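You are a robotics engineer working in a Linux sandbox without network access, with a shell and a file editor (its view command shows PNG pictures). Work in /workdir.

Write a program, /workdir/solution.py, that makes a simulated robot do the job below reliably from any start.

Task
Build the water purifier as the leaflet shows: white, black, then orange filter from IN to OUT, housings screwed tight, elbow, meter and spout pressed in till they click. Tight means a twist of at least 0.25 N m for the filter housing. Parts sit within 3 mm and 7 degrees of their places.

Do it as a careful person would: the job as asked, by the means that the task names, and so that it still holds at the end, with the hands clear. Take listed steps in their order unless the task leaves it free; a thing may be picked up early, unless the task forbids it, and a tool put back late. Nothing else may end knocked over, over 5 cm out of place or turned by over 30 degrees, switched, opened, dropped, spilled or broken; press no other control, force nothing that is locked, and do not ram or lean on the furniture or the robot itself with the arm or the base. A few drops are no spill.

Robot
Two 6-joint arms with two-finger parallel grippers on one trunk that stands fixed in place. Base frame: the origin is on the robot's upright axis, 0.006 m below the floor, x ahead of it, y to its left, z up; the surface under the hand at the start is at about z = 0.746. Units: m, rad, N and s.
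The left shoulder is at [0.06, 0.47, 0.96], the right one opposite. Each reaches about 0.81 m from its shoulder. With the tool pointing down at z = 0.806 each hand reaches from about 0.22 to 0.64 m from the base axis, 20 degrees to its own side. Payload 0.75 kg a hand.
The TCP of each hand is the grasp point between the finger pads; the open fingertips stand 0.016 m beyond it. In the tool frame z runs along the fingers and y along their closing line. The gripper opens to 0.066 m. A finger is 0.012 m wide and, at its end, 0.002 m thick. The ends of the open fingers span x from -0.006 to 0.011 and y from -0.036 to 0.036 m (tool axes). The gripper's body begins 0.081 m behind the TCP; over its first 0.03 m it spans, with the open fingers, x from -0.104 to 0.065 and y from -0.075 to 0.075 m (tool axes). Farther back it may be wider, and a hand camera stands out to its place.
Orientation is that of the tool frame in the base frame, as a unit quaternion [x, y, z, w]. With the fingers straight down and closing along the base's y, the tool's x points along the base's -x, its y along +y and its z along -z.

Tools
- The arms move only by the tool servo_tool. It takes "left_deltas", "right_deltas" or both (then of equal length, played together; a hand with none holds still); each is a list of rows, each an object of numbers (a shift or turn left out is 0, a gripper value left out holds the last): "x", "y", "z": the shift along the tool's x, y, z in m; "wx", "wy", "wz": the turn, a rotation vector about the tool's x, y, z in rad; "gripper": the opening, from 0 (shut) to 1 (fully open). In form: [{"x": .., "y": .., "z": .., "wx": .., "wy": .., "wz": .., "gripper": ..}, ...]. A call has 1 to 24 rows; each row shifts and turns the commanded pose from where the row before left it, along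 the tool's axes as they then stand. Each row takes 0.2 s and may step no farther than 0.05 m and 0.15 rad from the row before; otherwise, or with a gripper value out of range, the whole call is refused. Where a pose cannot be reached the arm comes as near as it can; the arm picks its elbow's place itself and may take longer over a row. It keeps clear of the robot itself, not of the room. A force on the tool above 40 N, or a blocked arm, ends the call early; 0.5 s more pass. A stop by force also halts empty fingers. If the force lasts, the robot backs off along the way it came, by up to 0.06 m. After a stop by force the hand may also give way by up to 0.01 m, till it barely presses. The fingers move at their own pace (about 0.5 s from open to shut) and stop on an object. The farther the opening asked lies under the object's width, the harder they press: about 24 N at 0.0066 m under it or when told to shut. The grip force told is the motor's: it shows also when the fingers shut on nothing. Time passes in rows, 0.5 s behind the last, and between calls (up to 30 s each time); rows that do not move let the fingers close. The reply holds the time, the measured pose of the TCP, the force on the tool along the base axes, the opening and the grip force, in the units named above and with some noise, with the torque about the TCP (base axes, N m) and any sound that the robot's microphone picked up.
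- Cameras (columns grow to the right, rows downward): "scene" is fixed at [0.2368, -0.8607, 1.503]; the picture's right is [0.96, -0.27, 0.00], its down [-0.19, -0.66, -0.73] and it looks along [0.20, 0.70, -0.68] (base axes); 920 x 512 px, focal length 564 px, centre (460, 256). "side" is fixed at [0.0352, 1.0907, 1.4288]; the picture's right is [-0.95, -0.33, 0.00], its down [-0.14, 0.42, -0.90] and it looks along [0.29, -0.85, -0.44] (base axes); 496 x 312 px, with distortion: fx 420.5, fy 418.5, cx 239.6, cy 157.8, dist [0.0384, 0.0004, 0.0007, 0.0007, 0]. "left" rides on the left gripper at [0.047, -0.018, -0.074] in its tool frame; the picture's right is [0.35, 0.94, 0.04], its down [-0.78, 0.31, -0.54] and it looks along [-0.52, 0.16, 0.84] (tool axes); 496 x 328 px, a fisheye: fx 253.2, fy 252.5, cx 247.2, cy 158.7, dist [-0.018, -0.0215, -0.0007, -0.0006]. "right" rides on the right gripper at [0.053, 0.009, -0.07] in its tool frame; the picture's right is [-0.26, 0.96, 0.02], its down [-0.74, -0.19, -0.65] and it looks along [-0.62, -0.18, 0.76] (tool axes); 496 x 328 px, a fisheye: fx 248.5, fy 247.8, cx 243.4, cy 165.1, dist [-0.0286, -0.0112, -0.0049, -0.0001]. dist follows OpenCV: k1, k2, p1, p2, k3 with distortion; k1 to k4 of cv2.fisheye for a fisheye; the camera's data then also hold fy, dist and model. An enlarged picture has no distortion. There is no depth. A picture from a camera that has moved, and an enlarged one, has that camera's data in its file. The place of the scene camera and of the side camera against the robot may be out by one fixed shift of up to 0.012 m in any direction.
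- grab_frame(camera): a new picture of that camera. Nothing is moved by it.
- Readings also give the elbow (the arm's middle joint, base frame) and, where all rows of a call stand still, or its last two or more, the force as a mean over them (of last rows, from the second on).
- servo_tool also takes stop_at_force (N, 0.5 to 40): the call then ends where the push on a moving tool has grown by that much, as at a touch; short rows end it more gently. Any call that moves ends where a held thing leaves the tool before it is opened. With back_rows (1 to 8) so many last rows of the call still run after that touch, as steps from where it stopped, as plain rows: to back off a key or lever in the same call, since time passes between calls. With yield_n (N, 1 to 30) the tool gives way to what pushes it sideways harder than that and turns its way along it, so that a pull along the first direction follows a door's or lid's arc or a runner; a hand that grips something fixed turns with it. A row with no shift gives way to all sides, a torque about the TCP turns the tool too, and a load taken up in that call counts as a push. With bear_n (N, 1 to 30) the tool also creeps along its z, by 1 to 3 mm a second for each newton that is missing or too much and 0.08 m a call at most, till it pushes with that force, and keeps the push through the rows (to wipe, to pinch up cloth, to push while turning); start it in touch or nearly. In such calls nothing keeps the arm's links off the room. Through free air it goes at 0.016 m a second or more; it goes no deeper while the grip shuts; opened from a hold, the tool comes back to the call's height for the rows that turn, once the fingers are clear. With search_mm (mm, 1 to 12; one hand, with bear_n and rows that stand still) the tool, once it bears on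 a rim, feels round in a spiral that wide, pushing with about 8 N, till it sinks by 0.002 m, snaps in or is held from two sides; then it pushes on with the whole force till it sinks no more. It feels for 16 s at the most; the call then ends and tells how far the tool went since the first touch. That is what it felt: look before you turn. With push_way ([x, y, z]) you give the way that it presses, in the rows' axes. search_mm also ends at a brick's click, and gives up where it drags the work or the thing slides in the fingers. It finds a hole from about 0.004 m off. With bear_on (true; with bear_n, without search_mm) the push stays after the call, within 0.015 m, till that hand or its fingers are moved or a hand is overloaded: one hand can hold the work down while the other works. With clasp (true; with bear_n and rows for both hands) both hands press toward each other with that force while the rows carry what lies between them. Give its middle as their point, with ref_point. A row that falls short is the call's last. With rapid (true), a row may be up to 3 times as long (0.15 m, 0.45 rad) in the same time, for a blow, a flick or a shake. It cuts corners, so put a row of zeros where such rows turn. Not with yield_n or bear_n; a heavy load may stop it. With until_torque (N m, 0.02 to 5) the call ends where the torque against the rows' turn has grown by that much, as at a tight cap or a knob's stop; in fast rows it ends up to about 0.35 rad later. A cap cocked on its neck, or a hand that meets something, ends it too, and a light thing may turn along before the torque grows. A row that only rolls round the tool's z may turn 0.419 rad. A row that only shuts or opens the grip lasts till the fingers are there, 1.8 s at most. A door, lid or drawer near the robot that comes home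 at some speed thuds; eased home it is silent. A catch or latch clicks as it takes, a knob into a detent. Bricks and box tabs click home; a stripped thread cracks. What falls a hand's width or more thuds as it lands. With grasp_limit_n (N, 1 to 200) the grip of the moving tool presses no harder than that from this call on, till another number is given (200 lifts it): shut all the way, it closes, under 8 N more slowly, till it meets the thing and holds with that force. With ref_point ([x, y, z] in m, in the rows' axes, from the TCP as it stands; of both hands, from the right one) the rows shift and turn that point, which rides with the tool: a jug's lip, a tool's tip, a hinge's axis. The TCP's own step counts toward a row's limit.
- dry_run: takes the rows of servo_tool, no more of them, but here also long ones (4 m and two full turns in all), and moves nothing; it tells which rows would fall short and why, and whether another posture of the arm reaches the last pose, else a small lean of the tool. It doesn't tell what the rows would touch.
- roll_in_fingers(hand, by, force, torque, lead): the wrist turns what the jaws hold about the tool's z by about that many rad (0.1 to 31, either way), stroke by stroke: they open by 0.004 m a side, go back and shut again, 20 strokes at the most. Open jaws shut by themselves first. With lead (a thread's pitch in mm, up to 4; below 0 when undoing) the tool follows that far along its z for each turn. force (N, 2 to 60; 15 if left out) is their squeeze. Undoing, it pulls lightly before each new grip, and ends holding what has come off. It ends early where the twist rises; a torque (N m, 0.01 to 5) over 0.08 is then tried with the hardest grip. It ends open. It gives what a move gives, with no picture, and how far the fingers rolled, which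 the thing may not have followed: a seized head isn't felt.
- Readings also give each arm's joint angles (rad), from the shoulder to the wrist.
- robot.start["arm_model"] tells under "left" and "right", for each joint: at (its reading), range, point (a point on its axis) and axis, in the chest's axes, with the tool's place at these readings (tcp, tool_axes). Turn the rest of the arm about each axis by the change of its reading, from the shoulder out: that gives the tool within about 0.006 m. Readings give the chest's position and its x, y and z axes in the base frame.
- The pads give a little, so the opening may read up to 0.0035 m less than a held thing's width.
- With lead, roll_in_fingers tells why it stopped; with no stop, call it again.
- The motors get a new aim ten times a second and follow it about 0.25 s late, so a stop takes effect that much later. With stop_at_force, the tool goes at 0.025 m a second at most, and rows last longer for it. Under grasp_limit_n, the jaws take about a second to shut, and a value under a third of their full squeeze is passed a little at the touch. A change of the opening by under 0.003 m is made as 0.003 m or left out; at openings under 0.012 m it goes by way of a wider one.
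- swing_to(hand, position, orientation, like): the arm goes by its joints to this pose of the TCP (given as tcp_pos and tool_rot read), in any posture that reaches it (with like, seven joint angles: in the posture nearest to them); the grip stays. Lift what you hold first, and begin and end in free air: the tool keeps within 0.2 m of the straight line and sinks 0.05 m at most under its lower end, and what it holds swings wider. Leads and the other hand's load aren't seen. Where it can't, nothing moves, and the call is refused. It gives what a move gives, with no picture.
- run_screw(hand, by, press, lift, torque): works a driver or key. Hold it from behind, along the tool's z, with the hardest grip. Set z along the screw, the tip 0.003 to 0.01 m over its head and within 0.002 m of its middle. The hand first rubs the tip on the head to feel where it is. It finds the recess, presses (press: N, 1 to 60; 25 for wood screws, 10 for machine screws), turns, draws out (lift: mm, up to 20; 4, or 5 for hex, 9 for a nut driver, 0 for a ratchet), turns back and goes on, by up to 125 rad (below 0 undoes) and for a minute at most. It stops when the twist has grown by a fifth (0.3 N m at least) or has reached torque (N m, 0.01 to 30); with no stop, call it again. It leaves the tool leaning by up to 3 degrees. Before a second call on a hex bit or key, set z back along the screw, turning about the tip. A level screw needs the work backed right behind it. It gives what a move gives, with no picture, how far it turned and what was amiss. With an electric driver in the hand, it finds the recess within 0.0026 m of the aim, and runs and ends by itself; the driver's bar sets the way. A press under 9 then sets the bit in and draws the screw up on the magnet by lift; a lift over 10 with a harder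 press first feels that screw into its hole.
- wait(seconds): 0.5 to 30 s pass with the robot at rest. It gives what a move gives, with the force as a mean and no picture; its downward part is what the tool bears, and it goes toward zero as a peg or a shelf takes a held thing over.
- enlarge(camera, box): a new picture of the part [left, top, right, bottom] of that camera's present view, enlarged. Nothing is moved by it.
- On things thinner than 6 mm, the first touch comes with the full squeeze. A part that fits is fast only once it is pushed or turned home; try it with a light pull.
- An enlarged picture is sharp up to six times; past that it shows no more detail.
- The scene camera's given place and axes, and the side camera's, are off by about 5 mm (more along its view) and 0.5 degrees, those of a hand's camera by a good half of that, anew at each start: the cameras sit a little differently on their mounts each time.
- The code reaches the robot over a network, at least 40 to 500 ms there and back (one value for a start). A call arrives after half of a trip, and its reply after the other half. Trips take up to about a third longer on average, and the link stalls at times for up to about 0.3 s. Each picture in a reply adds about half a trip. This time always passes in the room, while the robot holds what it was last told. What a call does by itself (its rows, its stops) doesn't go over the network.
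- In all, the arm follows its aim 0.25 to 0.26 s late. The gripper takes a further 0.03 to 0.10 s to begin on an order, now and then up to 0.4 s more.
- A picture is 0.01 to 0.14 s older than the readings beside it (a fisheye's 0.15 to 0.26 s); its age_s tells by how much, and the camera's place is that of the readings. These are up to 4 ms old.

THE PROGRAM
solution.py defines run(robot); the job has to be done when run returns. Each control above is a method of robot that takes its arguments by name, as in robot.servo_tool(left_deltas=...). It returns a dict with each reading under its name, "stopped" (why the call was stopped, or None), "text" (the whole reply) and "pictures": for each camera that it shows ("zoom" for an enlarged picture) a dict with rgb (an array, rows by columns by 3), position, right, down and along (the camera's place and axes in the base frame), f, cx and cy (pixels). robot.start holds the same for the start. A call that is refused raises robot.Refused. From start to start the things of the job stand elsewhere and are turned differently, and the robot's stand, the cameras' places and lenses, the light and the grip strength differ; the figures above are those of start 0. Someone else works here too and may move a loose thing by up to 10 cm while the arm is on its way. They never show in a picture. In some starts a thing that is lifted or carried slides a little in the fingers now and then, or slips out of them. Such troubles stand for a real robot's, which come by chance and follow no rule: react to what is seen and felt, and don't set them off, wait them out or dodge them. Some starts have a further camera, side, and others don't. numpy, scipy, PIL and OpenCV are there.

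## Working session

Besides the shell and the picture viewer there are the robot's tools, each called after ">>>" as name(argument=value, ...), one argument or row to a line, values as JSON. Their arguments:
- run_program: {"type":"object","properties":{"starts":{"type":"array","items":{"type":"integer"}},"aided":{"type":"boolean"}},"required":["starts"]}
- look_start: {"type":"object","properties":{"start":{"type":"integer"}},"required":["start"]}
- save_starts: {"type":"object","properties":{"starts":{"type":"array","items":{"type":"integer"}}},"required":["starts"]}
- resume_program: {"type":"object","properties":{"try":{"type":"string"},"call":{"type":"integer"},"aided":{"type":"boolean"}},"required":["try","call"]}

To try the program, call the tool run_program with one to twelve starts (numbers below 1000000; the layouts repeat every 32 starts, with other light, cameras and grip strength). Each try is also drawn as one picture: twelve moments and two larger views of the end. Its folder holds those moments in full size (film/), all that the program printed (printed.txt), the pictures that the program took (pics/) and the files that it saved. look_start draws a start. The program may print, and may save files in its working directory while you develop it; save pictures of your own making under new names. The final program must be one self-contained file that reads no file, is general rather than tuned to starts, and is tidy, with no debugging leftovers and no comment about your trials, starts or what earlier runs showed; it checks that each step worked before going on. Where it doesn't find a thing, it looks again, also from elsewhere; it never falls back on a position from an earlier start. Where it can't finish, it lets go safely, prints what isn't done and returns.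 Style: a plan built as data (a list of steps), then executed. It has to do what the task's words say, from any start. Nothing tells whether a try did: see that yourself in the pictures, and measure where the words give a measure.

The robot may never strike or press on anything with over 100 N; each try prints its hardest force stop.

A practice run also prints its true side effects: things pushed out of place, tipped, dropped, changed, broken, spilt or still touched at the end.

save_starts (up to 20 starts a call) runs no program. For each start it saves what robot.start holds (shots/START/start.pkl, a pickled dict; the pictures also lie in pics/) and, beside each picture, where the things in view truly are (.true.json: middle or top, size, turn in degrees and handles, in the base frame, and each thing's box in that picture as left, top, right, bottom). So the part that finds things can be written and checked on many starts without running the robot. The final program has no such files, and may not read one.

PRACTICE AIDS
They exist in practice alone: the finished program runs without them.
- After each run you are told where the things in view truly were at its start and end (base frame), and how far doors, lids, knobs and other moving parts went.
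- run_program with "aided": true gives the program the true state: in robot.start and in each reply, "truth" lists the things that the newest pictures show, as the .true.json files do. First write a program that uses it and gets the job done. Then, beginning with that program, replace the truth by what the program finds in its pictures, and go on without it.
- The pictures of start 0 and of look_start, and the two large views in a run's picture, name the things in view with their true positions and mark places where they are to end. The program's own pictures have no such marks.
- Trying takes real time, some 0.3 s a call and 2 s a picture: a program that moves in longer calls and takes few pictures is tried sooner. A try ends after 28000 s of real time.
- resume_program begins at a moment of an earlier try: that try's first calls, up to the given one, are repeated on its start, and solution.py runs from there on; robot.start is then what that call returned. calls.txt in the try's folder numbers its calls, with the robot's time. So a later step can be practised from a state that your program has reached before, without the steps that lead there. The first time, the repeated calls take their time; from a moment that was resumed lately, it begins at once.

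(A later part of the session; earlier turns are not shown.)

```bash
cd /workdir && cat src/h_plan.py src/g_cell.py
```

```text
# ---------------------------------------------------------------------------------------------------- planning

def strain(q):
    """How hard postures are on an arm: nothing well within its joints' ranges, endless beyond them."""
    room = np.minimum(q - LOWEST, HIGHEST - q)
    return np.where(room.min(-1) < 0, np.inf, (ramp(-room / (0.3, 0.3, 0.55, 0.5, 0.35, 0.3), -1, 0) ** 2).sum(-1))


def gaps_to(shape, place, middles, radii):
    """How far the balls stay from the shape, if that is less than 4 cm."""
    local = apply(inverse(place), middles)
    near = np.linalg.norm(local - shape.bounds[0], axis=-1) - radii < shape.bounds[1] + 0.04
    gaps = np.full(near.shape, 0.04)
    gaps[near] = np.minimum(shape.distance(local[near]) - np.broadcast_to(radii, near.shape)[near], 0.04)
    return gaps


def clearances(cell, middles, radii, ignored=()):
    """How far the balls stay from the table and the things on it."""
    gaps = np.minimum(middles[..., 2] - cell.table.pose[2, 3] - radii, 0.04)
    for thing in cell.known:
        if thing not in ignored:
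            gaps = np.minimum(gaps, gaps_to(thing.shape, thing.pose, middles, radii))
    return gaps


def raised(side, q, rise):
    tool = shifted(tool_at(side, q), rise * Z)
    return np.clip(posture(side, tool), np.minimum(LOWEST + (0, 0, 0.2, 0, 0, 0), q), np.maximum(HIGHEST, q))


def paced(side, corners, pace):
    """Postures a row apart along the corners, which start and end gently."""
    dense = np.vstack([np.linspace(a, b, 20, endpoint=False) for a, b in zip(corners, corners[1:])] + [corners[-1]])
    tools = tool_at(side, dense)
    steps = np.maximum(step_size(tools[:-1], tools[1:]), np.abs(np.diff(dense, axis=0)).max(1) / 0.2)
    lengths = np.r_[0, np.cumsum(steps)]
    rows = np.arange(int(lengths[-1] / pace) + 3)
    speeds = np.minimum(np.minimum((rows + 1) / 2, (rows[::-1] + 0.5) / 2.5), 1)
    marks = np.cumsum(speeds) / speeds.sum() * lengths[-1]
    return np.stack([np.interp(marks, lengths, angles) for angles in dense.T], -1)


def straight(arm, hand):
    """The postures, if any, that take the hand to that frame while the foot of its load, or else itself, goes straight."""
    guide = arm.load.local if arm.load else pose()
    start, end = arm.hand.pose @ guide, hand @ guide
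    twist, shares = twist_between(start, end), np.linspace(0, 1, int(step_size(start, end) / 0.3) + 2)
    path = arm.posture(np.array([nudged(start, twist * share) for share in shares]) @ inverse(guide))
    return path[1:] if np.abs(np.diff(path, axis=0)).max() < 0.6 else None


def route(cell, arm, goal):
    """The corners of a way to the goal posture that keeps the arm and its load clear of everything."""
    load = apply(arm.load.local, arm.load.shape.skin) if arm.load else None
    best, best_room = None, -0.012
    for rises in sorted(itertools.product((0, 0.04, 0.09, 0.15, 0.22), repeat=2), key=sum):
        corners = [arm.q, raised(arm.side, arm.q, rises[0]), raised(arm.side, goal, rises[1]), goal]
        path = np.vstack([arm.q, paced(arm.side, corners, 0.4)])
        middles, radii = arm.balls(path, arm.opening, load)
        gaps = clearances(cell, middles, radii, [arm.load]).min(1)
        moves = np.linalg.norm(middles[:, None] - middles[[0, -1]], axis=-1).max(-1)
        wanted = np.minimum((gaps[[0, -1]] - 2 * MM + 0.12 * moves).min(1), 0.035)
        room = np.minimum(gaps - wanted, np.where(gaps < np.minimum(wanted, 3 * MM), -1, 1)).min()
        if room >= 0:
            return corners
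        if room > best_room:
            best, best_room = corners, room
    if best is None:
        raise Trouble("no free way for the arm")
    return best


def parking(cell, arm):
    """A posture beside the table in which the arm hides little of it from the fixed cameras."""
    spots = np.stack(np.meshgrid(np.linspace(0.25, 0.8, 12), np.linspace(-0.65, 0.55, 25), TABLE_HEIGHT), -1)

    def hidden_share(q, name):
        eye = cell.cameras[name].pose[:3, 3]
        return arm_shape(arm.side, q).hides(spots.reshape(-1, 3), eye, 0.02).mean()

    headings = spin(2, np.arange(60, 111, 10) * DEG * (1 if arm.side == "left" else -1))
    postures = posture(arm.side, frames(SHOULDERS[arm.side] + headings @ (0.25, 0, 0.14), headings @ turn(np.pi * Y)))
    costs = [0.01 * abs(q[0]) + sum(hidden_share(q, name) * (1 if name == "scene" else 0.4) for name in cell.fixed_cameras)
             for q in postures]
    return postures[np.argmin(costs)]


def viewpoints(cell, arm, point, count, height=0.19):
    """Postures, each as unlike the others as may be, from which the hand's camera faces the point."""
    random, outward = np.random.default_rng(1), yaw_of(point - SHOULDERS[arm.side])
    rotations = (spin(2, outward + random.uniform(-0.9, 0.9, 900)) @ spin(1, np.pi - random.uniform(-0.2, 0.9, 900))
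                 @ spin(2, random.uniform(-np.pi, np.pi, 900)))
    lens = arm.camera.local
    ray = unit(lens[:3, 2] - 0.15 * lens[:3, 1])
    q = posture(arm.side, frames(point - rotations @ lens[:3, 3] - rotations @ ray * random.uniform(0.27, 0.42, (900, 1)),
                                 rotations))
    middles, radii = arm.balls(q, FULL_OPENING)
    fine = (strain(q) < 0.3) & ((middles[..., 2] - radii).min(1) > cell.table.pose[2, 3] + height)
    q = q[fine][clearances(cell, middles[fine], radii).min(1) > 0.039]
    chosen = list(q[np.argsort(np.abs(q - arm.q).sum(1))[:1]])
    while 0 < len(chosen) < min(count, len(q)):
        unlike = np.linalg.norm((q[:, None] - chosen) * (1, 2, 1.5, 1.2, 1.2, 0.5), axis=2).min(1)
        chosen.append(q[unlike.argmax()])
    return sorted(chosen, key=lambda angles: angles[5])

# ---------------------------------------------------------------------------------------------------- the cell

TABLE_HEIGHT = 0.746
SOCKET_DEPTH = 0.016
WORK_AREA = np.array([(0.18, -0.8), (0.95, 0.7)])
ANYWHERE = spreads(np.array([100, 100, 0]), 0)
SEAT_DOUBT = spreads(np.array([1, 1, 3]), np.array([2, 2, 4]))
INSERTS, FITTINGS = ("strainer", "restrictor"), ("elbow", "meter", "spout")
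FIXTURES = ("manifold", "leaflet", "holder", "rack")
PARTS = ("housing", "housing", "housing", "white filter", "black filter", "orange filter", "ring", "ring", "ring",
         "meter", "plug", "plug", "plug", "elbow", "restrictor", "strainer", "spout")

Sighting = namedtuple("Sighting", "worth fit place twin")


class Thing(Frame):
    """A thing of the job. It has no parent while its place is unknown; its depth is the rise that frees it."""

    def __init__(self, estimate, name):
        super().__init__(estimate, None, pose(), spreads(0, 0))
        self.name, self.depth, self.clicked, self.fitted = name, SOCKET_DEPTH, False, False
        self.last_seen, self.blanks = None, []

    @property
    def kind(self):
        return KINDS[self.name]

    @property
    def shape(self):
        return self.kind.shape

    @property
    def middle(self):
        return apply(self.pose, self.shape.bounds[0])

    def loosen_about(self, point, doubt):
        """Adds a doubt whose turns go about a point, which is given in the thing's own frame."""
        arm = lever(-self.local[:3, :3] @ point)
        self.loosen(arm @ doubt @ arm.T)

    def lose(self):
        self.last_seen, self.depth = self.middle, SOCKET_DEPTH
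        self.set(None, pose(), spreads(0, 0))


def rest_doubt(kind, place, shift, yaw):
    """The doubt of a thing that rests on a level face, from that of its shift (mm) and of its yaw (degrees)."""
    if abs(place[2, 2]) > 0.99:
        return spreads(np.array([shift, shift, 0.3]), np.array([0.1, 0.1, 0 if kind.round else yaw]))
    tilt = 0.4 if kind.round and abs(place[2, 2]) < 0.1 else 5
    return spreads(np.array([shift, shift, 0.3 * tilt + 0.2]), np.array([tilt, tilt, yaw]))


def in_the_way(screen, screen_place, shape, place):
    """Whether the screen may hide some of the shape from a camera at the origin."""
    (a, a_radius), (b, b_radius) = screen.bounds, shape.bounds
    a, b = apply(screen_place, a), apply(place, b)
    if norm(a) < a_radius or norm(b) < b_radius:
        return True
    return (norm(a) - a_radius < norm(b) + b_radius
            and angle_between(a, b) < np.arcsin(a_radius / norm(a)) + np.arcsin(b_radius / norm(b)))


class Cell:
    """What is known of the table, the things on it, the cameras and the arms, and the looking that tells it."""

    def __init__(self, robot):
        self.robot, self.estimate = robot, Estimate()
        self.table = Frame(self.estimate, None, pose(TABLE_HEIGHT * Z), spreads(10 * Z, 0))
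        self.arms = {side: Arm(self.estimate, side, robot.start) for side in HANDS}
        self.lenses = dict(robot.start["pictures"])
        self.fixed_cameras = [name for name in self.lenses if name not in HANDS]
        self.cameras = {name: Frame(self.estimate, None, picture_pose(self.lenses[name]), spreads(10, 0.6))
                        for name in self.fixed_cameras}
        self.cameras.update({side: arm.camera for side, arm in self.arms.items()})
        self.things = [Thing(self.estimate, name) for name in FIXTURES + PARTS]
        self.manifold, self.leaflet, self.holder, self.rack = self.things[:len(FIXTURES)]
        self.ground = None

    @property
    def known(self):
        return [thing for thing in self.things if thing.parent]

    @property
    def missing(self):
        return [thing for thing in self.things if not thing.parent and thing.name in PARTS]

    @property
    def loose(self):
        return [thing for thing in self.known if thing.parent is self.table and thing.name in PARTS]

    def named(self, name):
        return [thing for thing in self.things if thing.name == name]

    def arm_with(self, thing):
        return next((arm for arm in self.arms.values() if arm.load is thing), None)

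    def mark_ground(self):
        """The table is known to lie at least between the things that stand on it."""
        self.ground = ConvexHull([thing.middle[:2] for thing in self.known if thing is not self.leaflet])

    def read(self, reply):
        for side, arm in self.arms.items():
            arm.read(arm.tool_in(reply))
            arm.opening = reply[f"{side}_opening"]

    def enlarge(self, name, low, high):
        size = np.array(self.lenses[name]["rgb"].shape[1::-1])
        low, high = np.maximum(low, 0), np.minimum(high, size)
        if (high - low).min() < 16:
            return None
        picture = self.robot.enlarge(camera=name, box=[int(edge) for edge in (*low, *high)])["pictures"]["zoom"]
        if name in HANDS:
            self.arms[name].read(picture_pose(picture) @ inverse(self.arms[name].mount))
        return picture

    def photo(self, name, point, radius):
        """A view of the ball round the point, or None if that camera does not face it."""
        lens, (x, y, z) = self.lenses[name], apply(inverse(self.cameras[name].pose), point)
        if z < 0.02:
            return None
        off = np.arctan2(np.hypot(x, y), z) if lens.get("model") == "fisheye" else np.hypot(x, y) / z
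        pixel = lens["f"] * off * unit((x, y)) + (lens["cx"], lens["cy"])
        half = np.clip(lens["f"] * np.arctan(radius / norm((x, y, z))), 20, 170)
        picture = self.enlarge(name, pixel - half, pixel + half)
        return picture and View(picture, self.cameras[name])

    def panorama(self, name):
        """A view of all that the camera shows; a fixed camera's is pieced together from enlarged pictures."""
        lens = self.lenses[name]
        size, centre = np.array(lens["rgb"].shape[1::-1]), np.array([lens["cx"], lens["cy"]])
        if name in HANDS:
            return View(self.enlarge(name, size * (0.12, 0.03), size * (0.88, 0.97)), self.cameras[name])
        zoom = int(np.clip(round(1200 / lens["f"]), 2, 3))
        whole = {"rgb": cv2.resize(lens["rgb"], None, fx=zoom, fy=zoom) * 0, "f": zoom * lens["f"],
                 "cx": zoom * centre[0], "cy": zoom * centre[1]}
        for corner in itertools.product(range(zoom), repeat=2):
            tile = self.enlarge(name, size * corner / zoom - 6, size * np.add(corner, 1) / zoom + 6)
            scale = whole["f"] / tile["f"]
            warp = np.c_[scale * np.eye(2), zoom * centre - 0.5 - scale * (np.array([tile["cx"], tile["cy"]]) - 0.5)]
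            cv2.warpAffine(tile["rgb"], warp, whole["rgb"].shape[1::-1], whole["rgb"], cv2.INTER_CUBIC,
                           cv2.BORDER_TRANSPARENT)
        return View(whole, self.cameras[name])

    def screens(self, camera, but=None):
        """The shapes that may hide something from the camera, and their places in its frame."""
        screens = [(thing.shape, thing.pose) for thing in self.known if thing is not but]
        screens += [screen for arm in self.arms.values() for screen in arm.screens(camera is arm.camera)]
        back = inverse(camera.pose)
        return [(shape, back @ place) for shape, place in screens]

    def screens_for(self, camera, thing, place):
        return [screen for screen in self.screens(camera, thing) if in_the_way(*screen, thing.shape, place)]

    def showing(self, name, points, but=None):
        """The share of the points that lie open to the camera."""
        lens, points = self.lenses[name], apply(inverse(self.cameras[name].pose), points)
        limits = np.array(lens["rgb"].shape[1::-1]) / 2 / lens["f"]
        limits = np.tan(limits) if lens.get("model") == "fisheye" else limits
        shown = (np.abs(points[:, :2]) < limits * points[:, 2:]).all(1)
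        for screen, place in self.screens(self.cameras[name], but):
            back = inverse(place)
            shown[shown] = ~screen.hides(apply(back, points[shown]), back[:3, 3])
        return shown.mean()

    def see(self, view, thing):
        """Takes in what the view shows of the thing: True if it is there, False if not, None if that can't be told."""
        expected, doubt = self.estimate.doubt(thing, view.camera)
        screens = self.screens_for(view.camera, thing, expected)
        sight = view.sight(thing.shape, expected, screens)
        if sight.weights.sum() < 10 or sight.share < (0.03 if thing is self.manifold else 0.15):
            return None
        twins = thing.kind.twins if thing.parent is self.table else ()
        fit, twin = view.find_any(thing.shape, expected, doubt, screens, twins)
        if convincing(fit):
            thing.hand_over(thing.parent, twin)
            if self.estimate.take_fit(thing, view.camera, fit, 40):
                return True
        return False if sight.share > 0.5 else None

    def see_fingers(self, view, arm):
        expected, doubt = self.estimate.doubt(arm.hand, view.camera)
        fit = view.find(fingers_shape(round(arm.opening / MM)), expected, doubt)
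        return convincing(fit) and self.estimate.take_fit(arm.hand, view.camera, fit, 40)

    def watch(self, thing, cameras, others=(), radius=None):
        """Looks closely at the thing, and at the others beside it; gives the verdicts of the cameras that have one."""
        verdicts = []
        for name in cameras:
            if self.showing(name, apply(thing.pose, thing.shape.edges[::4, :3]), thing) > 0.15:
                view = self.photo(name, thing.middle, radius or thing.shape.bounds[1] + 0.015)
                if view:
                    for other in others:
                        self.see(view, other)
                    verdicts.append(self.see(view, thing))
        return [verdict for verdict in verdicts if verdict is not None]

    def levels(self, spots):
        """How high above the table a thing would rest at each of the spots, which are given in the table's frame."""
        levels = np.zeros(len(spots))
        for base, low, high, height in ((self.rack, (-30, -125), (30, 125), RACK_HEIGHT),
                                        (self.manifold, (-100, -147), (40, 147), MANIFOLD_HEIGHT)):
            if base.parent:
                local = apply(inverse(base.local), spots)[:, :2] / MM
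                levels[((local > low) & (local < high)).all(1)] = height * MM
        return levels

    def cells(self, view, thing, step, near, level):
        """The spots where the thing might rest in the view, in the table's frame, and their pixels."""
        low, high = WORK_AREA if near is None else np.clip([near[0][:2] - near[1], near[0][:2] + near[1]], *WORK_AREA)
        spots = np.stack(np.meshgrid(*(np.arange(a, b, step) for a, b in zip(low, high)), [0]), -1).reshape(-1, 3)
        spots[:, 2] = self.levels(spots) if level is None else level
        points = apply(inverse(view.camera.pose) @ self.table.pose, spots + min(thing.shape.bounds[1] / 2, 0.03) * Z)
        spots, points = spots[view.shows(points)], points[view.shows(points)]
        pixels = view.project(points)
        if thing.shape.chief_colour and len(spots):
            unlike = (view.layer(thing.shape.chief_colour, 2) < 0.45).astype(np.uint8)
            apart = cv2.distanceTransform(unlike, cv2.DIST_L2, 3)[tuple((pixels[:, ::-1] / 2).astype(int).T)]
            close = apart < thing.shape.bounds[1] * view.focal / points[:, 2] / 2
            spots, pixels = spots[close], pixels[close]
        return spots, pixels

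    def guesses(self, view, thing, downs, near, level):
        """The poses on the table at which the view looks most like the thing."""
        shape, to_camera = thing.shape, inverse(view.camera.pose) @ self.table.pose
        step = np.clip(shape.bounds[1] / 10, 2 * MM, 9 * MM if thing in (self.manifold, self.leaflet) else 5 * MM)
        spots, pixels = self.cells(view, thing, step, near, level)
        yaws = np.arange(-45, 46, 5) if thing.name in FIXTURES else np.arange(0, 360, 12)
        rests = np.array([pose(rotation=turn(yaw * DEG * Z)) @ resting(shape, down) for down in downs
                          for yaw in ((0,) if thing.kind.round and abs(down[2]) == 1 else yaws)])
        scores, choices = np.zeros(len(spots)), np.zeros(len(spots), int)
        patches = (pixels // (0.16 * view.focal)) @ (1, 1000)
        for patch in np.unique(patches):
            here = np.flatnonzero(patches == patch)
            middle = spots[here].mean(0)
            for i, rest in enumerate(rests):
                sight = view.sight(shape, to_camera @ shifted(rest, middle))
                if sight.share > 0.4 and shape.chief_colour in (0, *sight.spot_colours):
                    found = view.search(sight, (spots[here] - middle) @ to_camera[:3, :3].T, step, 0.25)
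                    choices[here[found > scores[here]]] = i
                    scores[here] = np.maximum(scores[here], found)
        likely, unlikely = np.split(np.argsort(-scores), [2000])
        scores[unlikely] = 0
        middles = apply(to_camera, spots[likely] + apply(rests[0], shape.bounds[0])[2] * Z)
        for screen, place in self.screens(view.camera):
            back = inverse(place)
            scores[likely[screen.hides(apply(back, middles), back[:3, 3], -2 * MM)]] = 0
        best = peaks(spots, scores, min(0.8 * shape.bounds[1], 0.03), 8, 0.08)
        return [shifted(rests[choices[i]], spots[i]) for i in best], step

    def ruled_out(self, thing, place):
        """Whether the thing would cut into another at that place on the table, or was twice sought there in vain."""
        points = apply(self.table.pose @ place, thing.shape.edges[:, :3])
        middle = apply(self.table.pose @ place, thing.shape.bounds[0])
        return (any((other.shape.distance(apply(inverse(other.pose), points)) < -3 * MM).mean() > 0.05
                    or (other.name == thing.name and norm(other.middle - middle) < 0.02) for other in self.known)
                or sum(norm(blank - middle) < 8 * MM for blank in thing.blanks) > 1)

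    def try_place(self, view, thing, place, doubt, reach):
        """The fit of the thing near a place on the table, if it has the thing's colours and enough of it shows."""
        to_camera = inverse(view.camera.pose) @ self.table.pose
        expected, spun = to_camera @ place, both(to_camera[:3, :3])
        doubt, screens = spun @ doubt @ spun.T, self.screens_for(view.camera, thing, expected)
        fit, twin = ((view.fit(thing.shape, expected, expected, doubt, screens, reach), pose()) if reach
                     else view.find_any(thing.shape, expected, doubt, screens, thing.kind.twins))
        if fit and fit.seen_share > 0.3 and fit.colour_share > 0.25 and quality(fit) > 0.33:
            return Sighting(quality(fit) * min(1, 0.4 + fit.seen_share), fit, inverse(to_camera) @ fit.pose, twin)
        return None

    def choose(self, name, view, things, places, doubts, reach):
        """Puts the things, which are alike, at the places that fit the view best and stand a closer look."""
        things, rough, close = list(things), [], []
        for place, doubt in zip(places, doubts):
            sighting = self.try_place(view, things[0], place, doubt, reach)
            if sighting and not self.ruled_out(things[0], sighting.place):
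                rough.append((sighting, place, doubt))
        for sighting, place, doubt in sorted(rough, key=lambda entry: -entry[0].worth)[:len(things) + 3]:
            middle, radius = things[0].shape.bounds
            zoom = self.photo(name, apply(self.table.pose @ sighting.place, middle), radius + 0.015)
            sighting = zoom and self.try_place(zoom, things[0], place, doubt, None)
            if sighting and convincing(sighting.fit) and sighting.fit.edge_share > 0.58:
                close.append((sighting, place, doubt))
                if sum(entry[0].fit.edge_share > 0.8 for entry in close) >= len(things):
                    break
        for sighting, place, doubt in sorted(close, key=lambda entry: -entry[0].worth):
            if things and not self.ruled_out(things[0], sighting.place):
                thing = things.pop(0)
                thing.set(self.table, place, doubt + ANYWHERE)
                thing.hand_over(self.table, sighting.twin)
                self.estimate.take_fit(thing, view.camera, sighting.fit, np.inf)

    def search(self, name, view, things, downs, near=None, level=None):
        """Looks for the things, which are alike, all over the view or within near, a point and a distance."""
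        kind = things[0].kind
        places, step = self.guesses(view, things[0], downs, near, level)
        arms = [lever(-place[:3, :3] @ kind.shape.bounds[0]) for place in places]
        shift = 25 if things[0] is self.manifold else 2 + step / MM
        doubts = [arm @ rest_doubt(kind, place, shift, 6) @ arm.T for arm, place in zip(arms, places)]
        self.choose(name, view, things, places, doubts, step)

    def place_rack(self):
        """The rack lies under the row of rings."""
        rings = [ring.local[:3, 3] for ring in self.named("ring") if ring.parent is self.table]
        if len(rings) == 3 and not self.rack.parent:
            middle = np.mean(rings, axis=0)
            place = pose(middle * (1, 1, 0), turn((yaw_of(np.linalg.svd(rings - middle)[2][0]) + np.pi / 2) * Z))
            self.rack.set(self.manifold, inverse(self.manifold.local) @ place, spreads(np.array([3, 3, 0]), 2 * Z))
            self.rack.hand_over(self.table)

    def survey(self, name, view):
        """Looks all over the view for the things that have no known place, as they are laid out for the job."""
        for kind in dict.fromkeys(("manifold", "leaflet") + PARTS[:-1] + ("holder", "spout")):
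            things = [thing for thing in self.named(kind) if not thing.parent]
            if not things or not (self.manifold.parent or kind == "manifold"):
                continue
            if kind == "ring":
                self.search(name, view, things, (-Z,), level=RACK_HEIGHT * MM)
                self.place_rack()
            elif kind == "leaflet":
                self.search(name, view, things, (-Z,), (apply(self.manifold.pose, 0.25 * X), 0.2), 0.0)
            elif kind != "spout":
                self.search(name, view, things, KINDS[kind].downs[:2 if kind == "elbow" else 1], level=0.0)
            else:
                self.search_sockets(name, view, things[0])

    def search_sockets(self, name, view, fitting):
        """Looks for a fitting in the holder and in the ports, but for the ways in which it would be seen edge-on."""
        to_camera, nowhere = inverse(view.camera.pose) @ self.table.pose, np.zeros((1, 3))
        feet = [apply(self.manifold.local, np.array(top) * MM - SOCKET_DEPTH * Z) for top in PORTS.values()]
        if self.holder.parent:
            feet += [apply(self.holder.local, np.array([0, y, SOCKET_FLOOR]) * MM) for y in HOLDER_SOCKETS]
        places = [pose(foot, turn(yaw * DEG * Z)) for foot in feet for yaw in range(0, 360, 10)]
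        places = [place for place in places if abs(unit(inverse(to_camera @ place)[:3, 3])[1]) > 0.4]
        screens = self.screens(view.camera)
        sights = [view.sight(fitting.shape, to_camera @ place, screens) for place in places]
        scores = [view.search(sight, nowhere, 4 * MM)[0] * (sight.share > 0.3) for sight in sights]
        places = [places[i] for i in np.argsort(scores)[::-1][:8]]
        doubt = spreads(np.array([1.5, 1.5, 1]), np.array([2, 2, 8]))
        self.choose(name, view, [fitting], places, [doubt] * len(places), 4 * MM)


def convincing(fit):
    return fit is not None and fit.edge_share > 0.5 and quality(fit) > 0.42
```

```bash
cd /workdir && cat src/h_reach.py src/i_move.py
```

```text
# ---------------------------------------------------------------------------------------------- grasps and relays

# The hand's frame in the part's frame, the part's width between the fingers, and how much the hold is disliked.
Hold = namedtuple("Hold", "frame width cost")
# One carry: the part, the arm, its hold, where the part is let go, and whether that is its goal.
Leg = namedtuple("Leg", "thing arm hold stop last")


class Stop(namedtuple("Stop", "base local entries push", defaults=((0.0,), 0))):
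    """A part's pose on a frame where it is taken or let go, the heights over that at which it enters or meets
    something, and the hardest push that it gets there."""

    @property
    def pose(self):
        return self.base.pose @ self.local

    def offset(self, thing):
        return thing.pose[:3, 3] - self.pose[:3, 3]

    def holds(self, thing):
        """Whether the part has entered what takes it here."""
        offset = self.offset(thing)
        return self.entries[-1] > 0 and norm(offset[:2]) < 5 * MM and offset[2] < self.entries[-1] - 2.5 * MM


AZIMUTHS = frames(np.zeros(3), spin(2, np.arange(0, 360, 10) * DEG))
BACKING = 0.06
HOVER = 0.018
LEG_COST = 2.0
# The ports in which a fitting may stand loosely for a new hold, and how deep it then stands.
RELAY_PORTS = {"elbow": ("IN",), "spout": ("OUT", "METER")}
LOOSE_DEPTH = 0.014


def opening_for(width):
    return min(width + 14 * MM, 3 * width, FULL_OPENING)


def way_back(name, hand):
    """The shift by which open fingers leave a part: upward, as far as that keeps it between them; but from the spout,
    whose arch may be in that way, they draw straight back."""
    if name == "spout":
        return -0.11 * hand[..., :3, 2]
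    closing = hand[..., :3, 1]
    return BACKING * unit(Z - closing * closing[..., 2:] - 0.01 * hand[..., :3, 2])


def hand_on(grip, closing, approach):
    """The hand's frame on a part that it holds at the grip."""
    rotation, tip = np.c_[cross(closing, approach), closing, approach], FINGER[0, 2]
    origin = grip.point - rotation @ (3.45 - 0.08 * grip.bite, 0, tip - grip.bite)
    if grip.floor is not None and approach[2] < -0.45:
        pad = origin + np.array([(x, 0, tip - back) for back in range(12)
                                 for x in np.linspace(-1.55 - 0.365 * back, 8.45 + 0.2 * back, 11)]) @ rotation.T
        rise = max(grip.floor - pad[:, 2].min(), 0) * Z
        touching = pad[np.abs((pad + rise - grip.point)[:, 2]) < 1.5]
        origin = origin + rise + (grip.point - touching.mean(0)) * (1, 1, 0)
    return pose(origin * MM, rotation)


@functools.cache
def holds_of(name):
    """The ways to hold a part; those of a round one stand for every turn about its axis."""
    kind, holds = KINDS[name], []

    def gap(hand, balls):
        return (kind.shape.distance(apply(hand, balls[:, :3])) - balls[:, 3]).min()

    for grip in kind.grips:
        ways = [Y] if kind.round else [turn(angle * DEG * Z) @ X for angle in range(0, 180, 15)]
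        wide, shut = np.vstack([finger_balls(opening_for(grip.width * MM)), BODY * MM]), finger_balls(grip.width * MM)
        for closing, tilt, flip in itertools.product(ways if grip.closing is None else [grip.closing],
                                                     np.arange(0 if kind.round else -170, 181, 10) * DEG, (1, -1)):
            frame = hand_on(grip, flip * closing, turn(closing * tilt) @ -Z)
            if gap(frame, wide) > 2.5 * MM and gap(frame, shut) > -1.5 * MM:
                holds.append(Hold(frame, grip.width * MM, grip.cost + 0.25 * min(tilt ** 2, 1.2)))
    return holds


def posture_costs(arm, name, hands, rise):
    """The strain of taking or leaving a part with the hand at each of these frames."""
    backs, lifts = hands.copy(), hands.copy()
    backs[..., :3, 3] += way_back(name, hands)
    lifts[..., 2, 3] += rise
    q = arm.posture(np.stack([hands, backs, lifts]))
    slanted = np.abs(hands[..., 2, 1])
    mishaps = sum((step_size(hands, shunned) < 3) * (np.linalg.norm((hands - shunned)[..., 3], axis=-1) < 0.015)
                  for shunned in arm.shunned)
    return np.where((np.ptp(q, axis=0).max(-1) < 1.3) & (hands[..., 2, 2] < 0.05) & (slanted < 0.75),
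                    strain(q).max(0) + strain(q[0]) + 2 * slanted ** 2 + 0.7 * mishaps, np.inf)


def room_costs(cell, arm, thing, place, hands, width, foreseen):
    """How tight it is for the open hand to come to each of these frames: by the part itself, and by all else."""
    backs = way_back(thing.name, hands)
    shares = np.linspace(0, 1, 12 if thing.name == "spout" else 4) ** 1.3
    ways = np.repeat(hands[:, None], len(shares), axis=1)
    ways[..., :3, 3] += backs[:, None] * shares[:, None]
    middles, radii = arm.balls(arm.posture(ways), opening_for(width))
    own = gaps_to(thing.shape, place, middles, radii).min((1, 2)) / (opening_for(width) - width) * 2
    gaps = np.min([clearances(cell, middles, radii, [thing])]
                  + [gaps_to(*obstacle, middles, radii) for obstacle in foreseen], axis=0)
    tips, body = gaps[..., radii == 0].min((1, 2)), gaps[..., radii > 0].min((1, 2))
    costs = 0.6 * ramp(-tips, -4 * MM, 0) ** 2 + 3 * ramp(-tips, 0.5 * MM, 2.5 * MM) + 1.5 * ramp(-body, -0.02, 0) ** 2
    return (np.where(own > 0.3, 3 * ramp(-own, -0.8, 0) ** 2, np.inf),
            np.where((tips > -2.5 * MM) & (body > 2 * MM), costs, np.inf))


def free_spots(cell, thing, rest, apart, count):
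    """Spots on the table, in its frame, with room for the part in that resting pose."""
    low, high, sides = cell.ground.min_bound, cell.ground.max_bound, cell.ground.equations
    spots = np.stack(np.meshgrid(*(np.arange(a, b, 0.02) for a, b in zip(low, high)), [0]), -1).reshape(-1, 3)
    spots = spots[(spots[:, :2] @ sides[:, :2].T + sides[:, 2]).max(1) < -0.01]
    radius = np.linalg.norm(apply(rest, thing.shape.skin)[:, :2], axis=1).max()
    columns = apply(cell.table.pose, spots[:, None] + np.array([0.004, 0.02, 0.06])[:, None] * Z)
    room = np.min([gaps_to(other.shape, other.pose, columns, np.array(radius)).min(1)
                   for other in cell.known if other is not thing], axis=0)
    room = np.minimum(room, 0.035) - 0.01 * np.linalg.norm(spots - (0.4, 0, 0), axis=1)
    return list(spots[peaks(spots, room, apart, count, 0.008)])


def relay_stops(cell, thing):
    """Where the part may be put down for a new hold, in each way that it can stand or lie."""
    stops = []
    for down in thing.kind.relays:
        rest = resting(thing.shape, down)
        if thing.kind.round and abs(down[2]) == 1:
            ledge = [apply(cell.manifold.local, np.array([-0.064, y, 0])) for y in (-0.07, -0.045, -0.02)]
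            ledge = [spot for spot in ledge if all(norm(other.local[:2, 3] - spot[:2]) > 0.09
                                                   for other in cell.loose if other is not thing)]
            stops += [Stop(cell.table, shifted(rest, spot)) for spot in free_spots(cell, thing, rest, 0.05, 60) + ledge]
        else:
            stops += [Stop(cell.table, pose(spot) @ spun @ rest)
                      for spot in free_spots(cell, thing, rest, 0.09, 24) for spun in AZIMUTHS[::3]]
    for port in RELAY_PORTS.get(thing.name, ()):
        foot = np.array(PORTS[port]) * MM - LOOSE_DEPTH * Z
        stops += [Stop(cell.manifold, pose(foot) @ spun, (LOOSE_DEPTH,)) for spun in AZIMUTHS[::3]]
    return stops


class Carries:
    """The cheapest chain of carries that takes a part to the first of the stops, by way of the others if need be.

    The room for the hand is checked only where a chain needs it. Foreseen obstacles are pairs of a shape and its
    pose; with early, the part goes to a relay now, before they are there."""

    def __init__(self, cell, thing, stops, foreseen=(), early=False):
        self.cell, self.thing, self.foreseen, self.early = cell, thing, foreseen, early
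        self.stops = [Stop(thing.parent, thing.local, (thing.depth,))] + stops
        bearer = cell.arm_with(thing)
        holds = holds_of(thing.name) + ([Hold(inverse(thing.local), bearer.opening + MM, 2)] if bearer else [])
        self.options = [(arm, hold) for arm in cell.arms.values() for hold in holds]
        self.azimuths = AZIMUTHS if thing.kind.round else AZIMUTHS[:1]
        self.costs = np.full((len(self.stops), len(self.options), len(self.azimuths)), np.inf, np.float32)
        self.checked = np.zeros(self.costs.shape[:2], bool)
        turned = self.azimuths @ np.array([hold.frame for hold in holds])[:, None]
        dislikes = np.array([hold.cost for hold in holds])[:, None] + np.zeros(turned.shape[:2])
        for i, stop in enumerate(self.stops):
            hands = stop.pose @ turned
            lows = hands[..., 2, 3] + (hands[..., 2, :3] @ (BODY[:, :3] * MM).T - BODY[:, 3] * MM).min(-1)
            for costs, arm in zip(np.split(self.costs[i], 2), cell.arms.values()):
                wrists = hands[..., :3, 3] - HAND_LENGTH * hands[..., :3, 2] - SHOULDERS[arm.side]
                fine = (lows > cell.table.pose[2, 3]) & ((wrists ** 2).sum(-1) < 0.61 ** 2) & (hands[..., 2, 2] < 0.05)
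                costs[fine] = (posture_costs(arm, thing.name, hands[fine], stop.entries[0] + HOVER)
                               + (dislikes[fine] + LEG_COST) / 2)
        self.held = (1 + HANDS.index(bearer.side)) * len(holds) - 1 if bearer else None
        if bearer:
            self.costs[0], self.checked[0] = np.inf, True
            self.costs[0, self.held, 0] = 0
        self.least = self.costs.min(2)

    def check(self, i, k):
        (arm, hold), place, fine = self.options[k], self.stops[i].pose, np.isfinite(self.costs[i, k])
        own, others = room_costs(self.cell, arm, self.thing, place, place @ self.azimuths[fine] @ hold.frame, hold.width,
                                 () if self.early and i == 0 else self.foreseen)
        self.costs[i, k, fine] += others if k == self.held else others + own
        self.least[i, k], self.checked[i, k] = self.costs[i, k].min(), True

    def chain(self):
        """The cost of the cheapest chain, and its carries, each as (from, option, to)."""
        totals, trail = np.where(np.arange(len(self.stops)) == 0, 0, np.inf), {}
        for count in range(4):
            taken = totals[:, None] + self.least
            taken[0 if count else 1:2] = np.inf
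            left = taken.min(0) + self.least
            if self.early and not count:
                left[1] = np.inf
            for i in np.flatnonzero(left.min(1) < totals):
                k = left[i].argmin()
                totals[i], trail[i] = left[i, k], (taken[:, k].argmin(), k, i)
        carries = [trail[1]] if 1 in trail else []
        while carries and carries[0][0] != 0:
            carries.insert(0, trail[carries[0][0]])
        return totals[1], carries

    def best(self):
        """The cost of the cheapest chain that has room, and its first leg."""
        for _ in range(600):
            cost, carries = self.chain()
            if not carries:
                break
            unchecked = {(i, k) for start, k, end in carries for i in (start, end) if not self.checked[i, k]}
            for i, k in unchecked:
                self.check(i, k)
            if not unchecked:
                start, k, end = carries[0]
                (arm, hold), stop = self.options[k], self.stops[end]
                taken, left = (self.azimuths[self.costs[i, k].argmin()] for i in (start, end))
                return cost, Leg(self.thing, arm, hold._replace(frame=taken @ hold.frame),
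                                 stop._replace(local=stop.local @ left @ inverse(taken)), end == 1)
        return np.inf, None


def next_leg(cell, things, goal, foreseen=()):
    """The cost of bringing the handiest of the parts to the goal, and the first leg of that."""
    cost, leg = min((Carries(cell, thing, [goal], foreseen).best() for thing in things), key=lambda plan: plan[0])
    if cost < 2 * LEG_COST + 0.3:
        return cost, leg
    return min((Carries(cell, thing, [goal] + relay_stops(cell, thing), foreseen).best() for thing in things),
               key=lambda plan: plan[0])


def early_leg(cell, thing, goal, foreseen):
    """The cost of bringing the part to the goal if it is first set aside on the table, and that first leg."""
    spots = [stop for stop in relay_stops(cell, thing)
             if stop.base is cell.table and not cell.levels(stop.local[None, :3, 3]).any()]
    return Carries(cell, thing, [goal] + spots, foreseen, early=True).best()


def better_early(cell, thing, goal, foreseen):
    """Whether the foreseen obstacles would make the part much harder to fetch than it is now."""
    if all(norm((place[:3, 3] - thing.middle)[:2]) > 0.25 for _, place in foreseen):
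        return False
    late = next_leg(cell, [thing], goal, foreseen)[0]
    return late > 2 * LEG_COST + 1 and early_leg(cell, thing, goal, foreseen)[0] + 1 < late


def resting_leg(cell, thing):
    """The leg, if any, that puts a held part down on the nearest free spot, with the least turn that lets it rest."""
    down = -thing.pose[2, :3]
    spun = turn(yaw_of(down) * Z) if thing.kind.round else np.eye(3)
    for way in sorted((spun @ way for way in thing.kind.downs), key=lambda way: angle_between(way, down)):
        rest = resting(thing.shape, way)
        rest = pose(rotation=thing.pose[:3, :3] @ turn_onto(unit(way), down) @ rest[:3, :3].T) @ rest
        for spot in sorted(free_spots(cell, thing, rest, 0.05, 60), key=lambda spot: norm((spot - thing.middle)[:2])):
            leg = Carries(cell, thing, [Stop(cell.table, shifted(rest, spot))]).best()[1]
            if leg:
                return leg._replace(last=False)
    return None


def longest_stroke(cell, thing):
    """The leg whose hold can turn an upright part farthest clockwise from where it takes it, and that angle."""
    carries, best, best_worth = Carries(cell, thing, []), None, 0
    for k in np.flatnonzero(np.isfinite(carries.costs[0]).sum(1) > 4):
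        carries.check(0, k)
        (arm, hold), costs = carries.options[k], carries.costs[0, k] - LEG_COST / 2
        q = arm.posture(thing.pose @ AZIMUTHS @ hold.frame)
        smooth = np.abs(q - np.roll(q, 1, axis=0)).max(1) < 0.5
        for first, count in itertools.product(range(len(AZIMUTHS)), range(4, 19)):
            passed = np.arange(first, first - count - 1, -1)
            worth = smooth[passed[:-1]].all() * (count - 2) / (1.5 + hold.cost + costs[passed].max())
            if worth > best_worth:
                taken = hold._replace(frame=AZIMUTHS[first] @ hold.frame)
                best, best_worth = (Leg(thing, arm, taken, carries.stops[0], False), count * 10 * DEG), worth
    if not best:
        raise Trouble(f"no room to turn the {thing.name}")
    return best

# ------------------------------------------------------------------------------------------------------ moving

class Mover:
    """Moves the arms, one at a time."""

    def __init__(self, robot):
        self.robot, self.cell = robot, Cell(robot)
        self.parkings = {side: parking(self.cell, arm) for side, arm in self.cell.arms.items()}

    def servo(self, arm, rows, **options):
        """Plays the rows up to their end or a stop; gives the last reply."""
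        for first in range(0, len(rows), 24):
            held_at = arm.opening
            reply = self.robot.servo_tool(**{f"{arm.side}_deltas": rows[first:first + 24]}, **options)
            self.cell.read(reply)
            if reply["stopped"]:
                arm.drive.lose_command(arm.joints.read)
            if arm.load:
                arm.load.clicked |= any(sound in str(reply.get("heard")) for sound in ("snap", "click"))
                if arm.opening < 0.3 * held_at or "left the tool" in (reply["stopped"] or ""):
                    thing, arm.load, arm.way_out = arm.load, None, (0, BACKING * Z)
                    thing.lose()
                    raise Trouble(f"the {thing.name} slipped out of the fingers")
            if reply["stopped"]:
                break
        return reply

    def follow(self, arm, path, push=None, **options):
        """Takes the arm through the postures: in free air, or else in touch and pushing down that hard."""
        before = arm.joints.read
        path = np.clip(path, LOWEST - 0.08, HIGHEST + 0.08) - arm.joints.offsets
        reply = self.servo(arm, arm.drive.rows(before, path, push or 0) + [{}], **options)
        if push is None and (reply["stopped"] or not arm.drive.learn(before, arm.joints.read)):
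            raise Trouble(f"something held the {arm.side} arm up")
        return reply

    def glide(self, arm, hand, push=None):
        path = straight(arm, hand)
        if path is None:
            raise Trouble(f"the {arm.side} arm cannot go straight there")
        return self.follow(arm, path, push)

    def set_opening(self, arm, opening):
        self.servo(arm, [{"gripper": float(np.clip(opening / FULL_OPENING, 0, 1))}])

    def back_off(self, arm):
        """Opens the fingers, unless they carry something, and takes them away from what they were at."""
        if arm.way_out and not arm.load:
            (opening, shift), arm.way_out = arm.way_out, None
            if arm.opening < opening - 3 * MM:
                self.set_opening(arm, opening)
            self.glide(arm, shifted(arm.hand.pose, shift), 0)

    def park(self, *arms):
        for arm in arms:
            if np.abs(arm.q - self.parkings[arm.side]).max() > 0.25:
                self.follow(arm, paced(arm.side, route(self.cell, arm, self.parkings[arm.side]), 0.9))

    def park_both(self):
        self.park(*self.cell.arms.values())

    def travel(self, arm, goal):
        self.park(*(other for other in self.cell.arms.values() if other is not arm))
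        self.follow(arm, paced(arm.side, route(self.cell, arm, goal), 0.7 if arm.load else 0.9))


# ----------------------------------------------------------------------------------------------------- finding

class Finder(Mover):
    """Finds the things, and finds them again."""

    def survey(self):
        cell = self.cell
        self.park_both()
        for name in cell.fixed_cameras:
            if len(cell.known) < len(cell.things):
                cell.survey(name, cell.panorama(name))
        if not (cell.manifold.parent or self.locate(cell.manifold)):
            raise Trouble("the manifold was not found")
        cell.watch(cell.manifold, cell.fixed_cameras)

    def calibrate(self, side):
        """Learns the errors of an arm and of its camera from views of the manifold and of the fingers."""
        cell, arm, good = self.cell, self.cell.arms[side], 0
        point = apply(cell.manifold.pose, np.array([-0.03, 0.04 if side == "left" else -0.04, 0]))
        for i, goal in enumerate(viewpoints(cell, arm, point, 7)):
            self.set_opening(arm, FULL_OPENING if i % 2 == 0 else 40 * MM)
            self.travel(arm, goal)
            view = cell.panorama(side)
            if i < 4:
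                cell.see_fingers(view, arm)
            good += bool(cell.see(view, cell.manifold))
            if good > 3:
                cell.survey(side, view)
        if good < 4:
            raise Trouble(f"the {side} hand's camera did not see the manifold often enough")

    def hand_views(self, spot, count):
        """Views of a spot on the table from the nearer hand."""
        cell, spot = self.cell, np.r_[spot[:2], self.cell.table.pose[2, 3]]
        arm = cell.arms[min(HANDS, key=lambda side: norm(SHOULDERS[side] - spot))]
        for goal in viewpoints(cell, arm, spot, count):
            self.set_opening(arm, FULL_OPENING)
            self.travel(arm, goal)
            yield arm.side, cell.panorama(arm.side)

    def views(self, last_seen):
        """Views that may show a missing thing, the likeliest first, each with the region to search."""
        if last_seen is not None:
            for name, view in self.hand_views(last_seen, 2):
                yield name, view, (last_seen, 0.14)
        self.park_both()
        for name in self.cell.fixed_cameras:
            yield name, self.cell.panorama(name), None
        for y, x in itertools.product((0.1, 0.4, -0.15, -0.5), (0.38, 0.68)):
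            for name, view in self.hand_views((x, y), 1):
                yield name, view, (np.array([x, y]), 0.22)

    def see_at(self, thing, base, local):
        """Tells whether the thing is seen near that pose on the base; if not, it counts as lost."""
        cell = self.cell
        thing.set(base, local, rest_doubt(thing.kind, local, 3, 4) if base is cell.table else SEAT_DOUBT)
        near = [side for side in HANDS if norm(cell.cameras[side].pose[:3, 3] - thing.middle) < 0.45]
        if base is cell.table:
            seen = any(cell.watch(thing, near)) or any(cell.watch(thing, cell.fixed_cameras))
        else:
            seen = any(cell.watch(thing, near + cell.fixed_cameras, [base], max(0.05, thing.shape.bounds[1] + 0.02)))
        if not seen:
            thing.lose()
        return seen

    def locate(self, thing, guess=None):
        """Looks for a lost thing: at the guess, a base and a pose on it, and in every way that it may have come to rest."""
        cell = self.cell
        for name, view, near in self.views(thing.last_seen):
            if guess:
                self.see_at(thing, *guess)
            if not thing.parent and thing.name in FITTINGS:
                cell.search_sockets(name, view, thing)
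            if not thing.parent:
                cell.search(name, view, [thing], thing.kind.downs, near)
            if thing.parent:
                return True
        thing.blanks.clear()
        return False

    def find_the_rest(self):
        """Looks from elsewhere for the parts that the first views did not show."""
        cell, views = self.cell, self.views(None)
        while cell.missing and (found := next(views, None)):
            cell.survey(*found[:2])
        cell.mark_ground()
```

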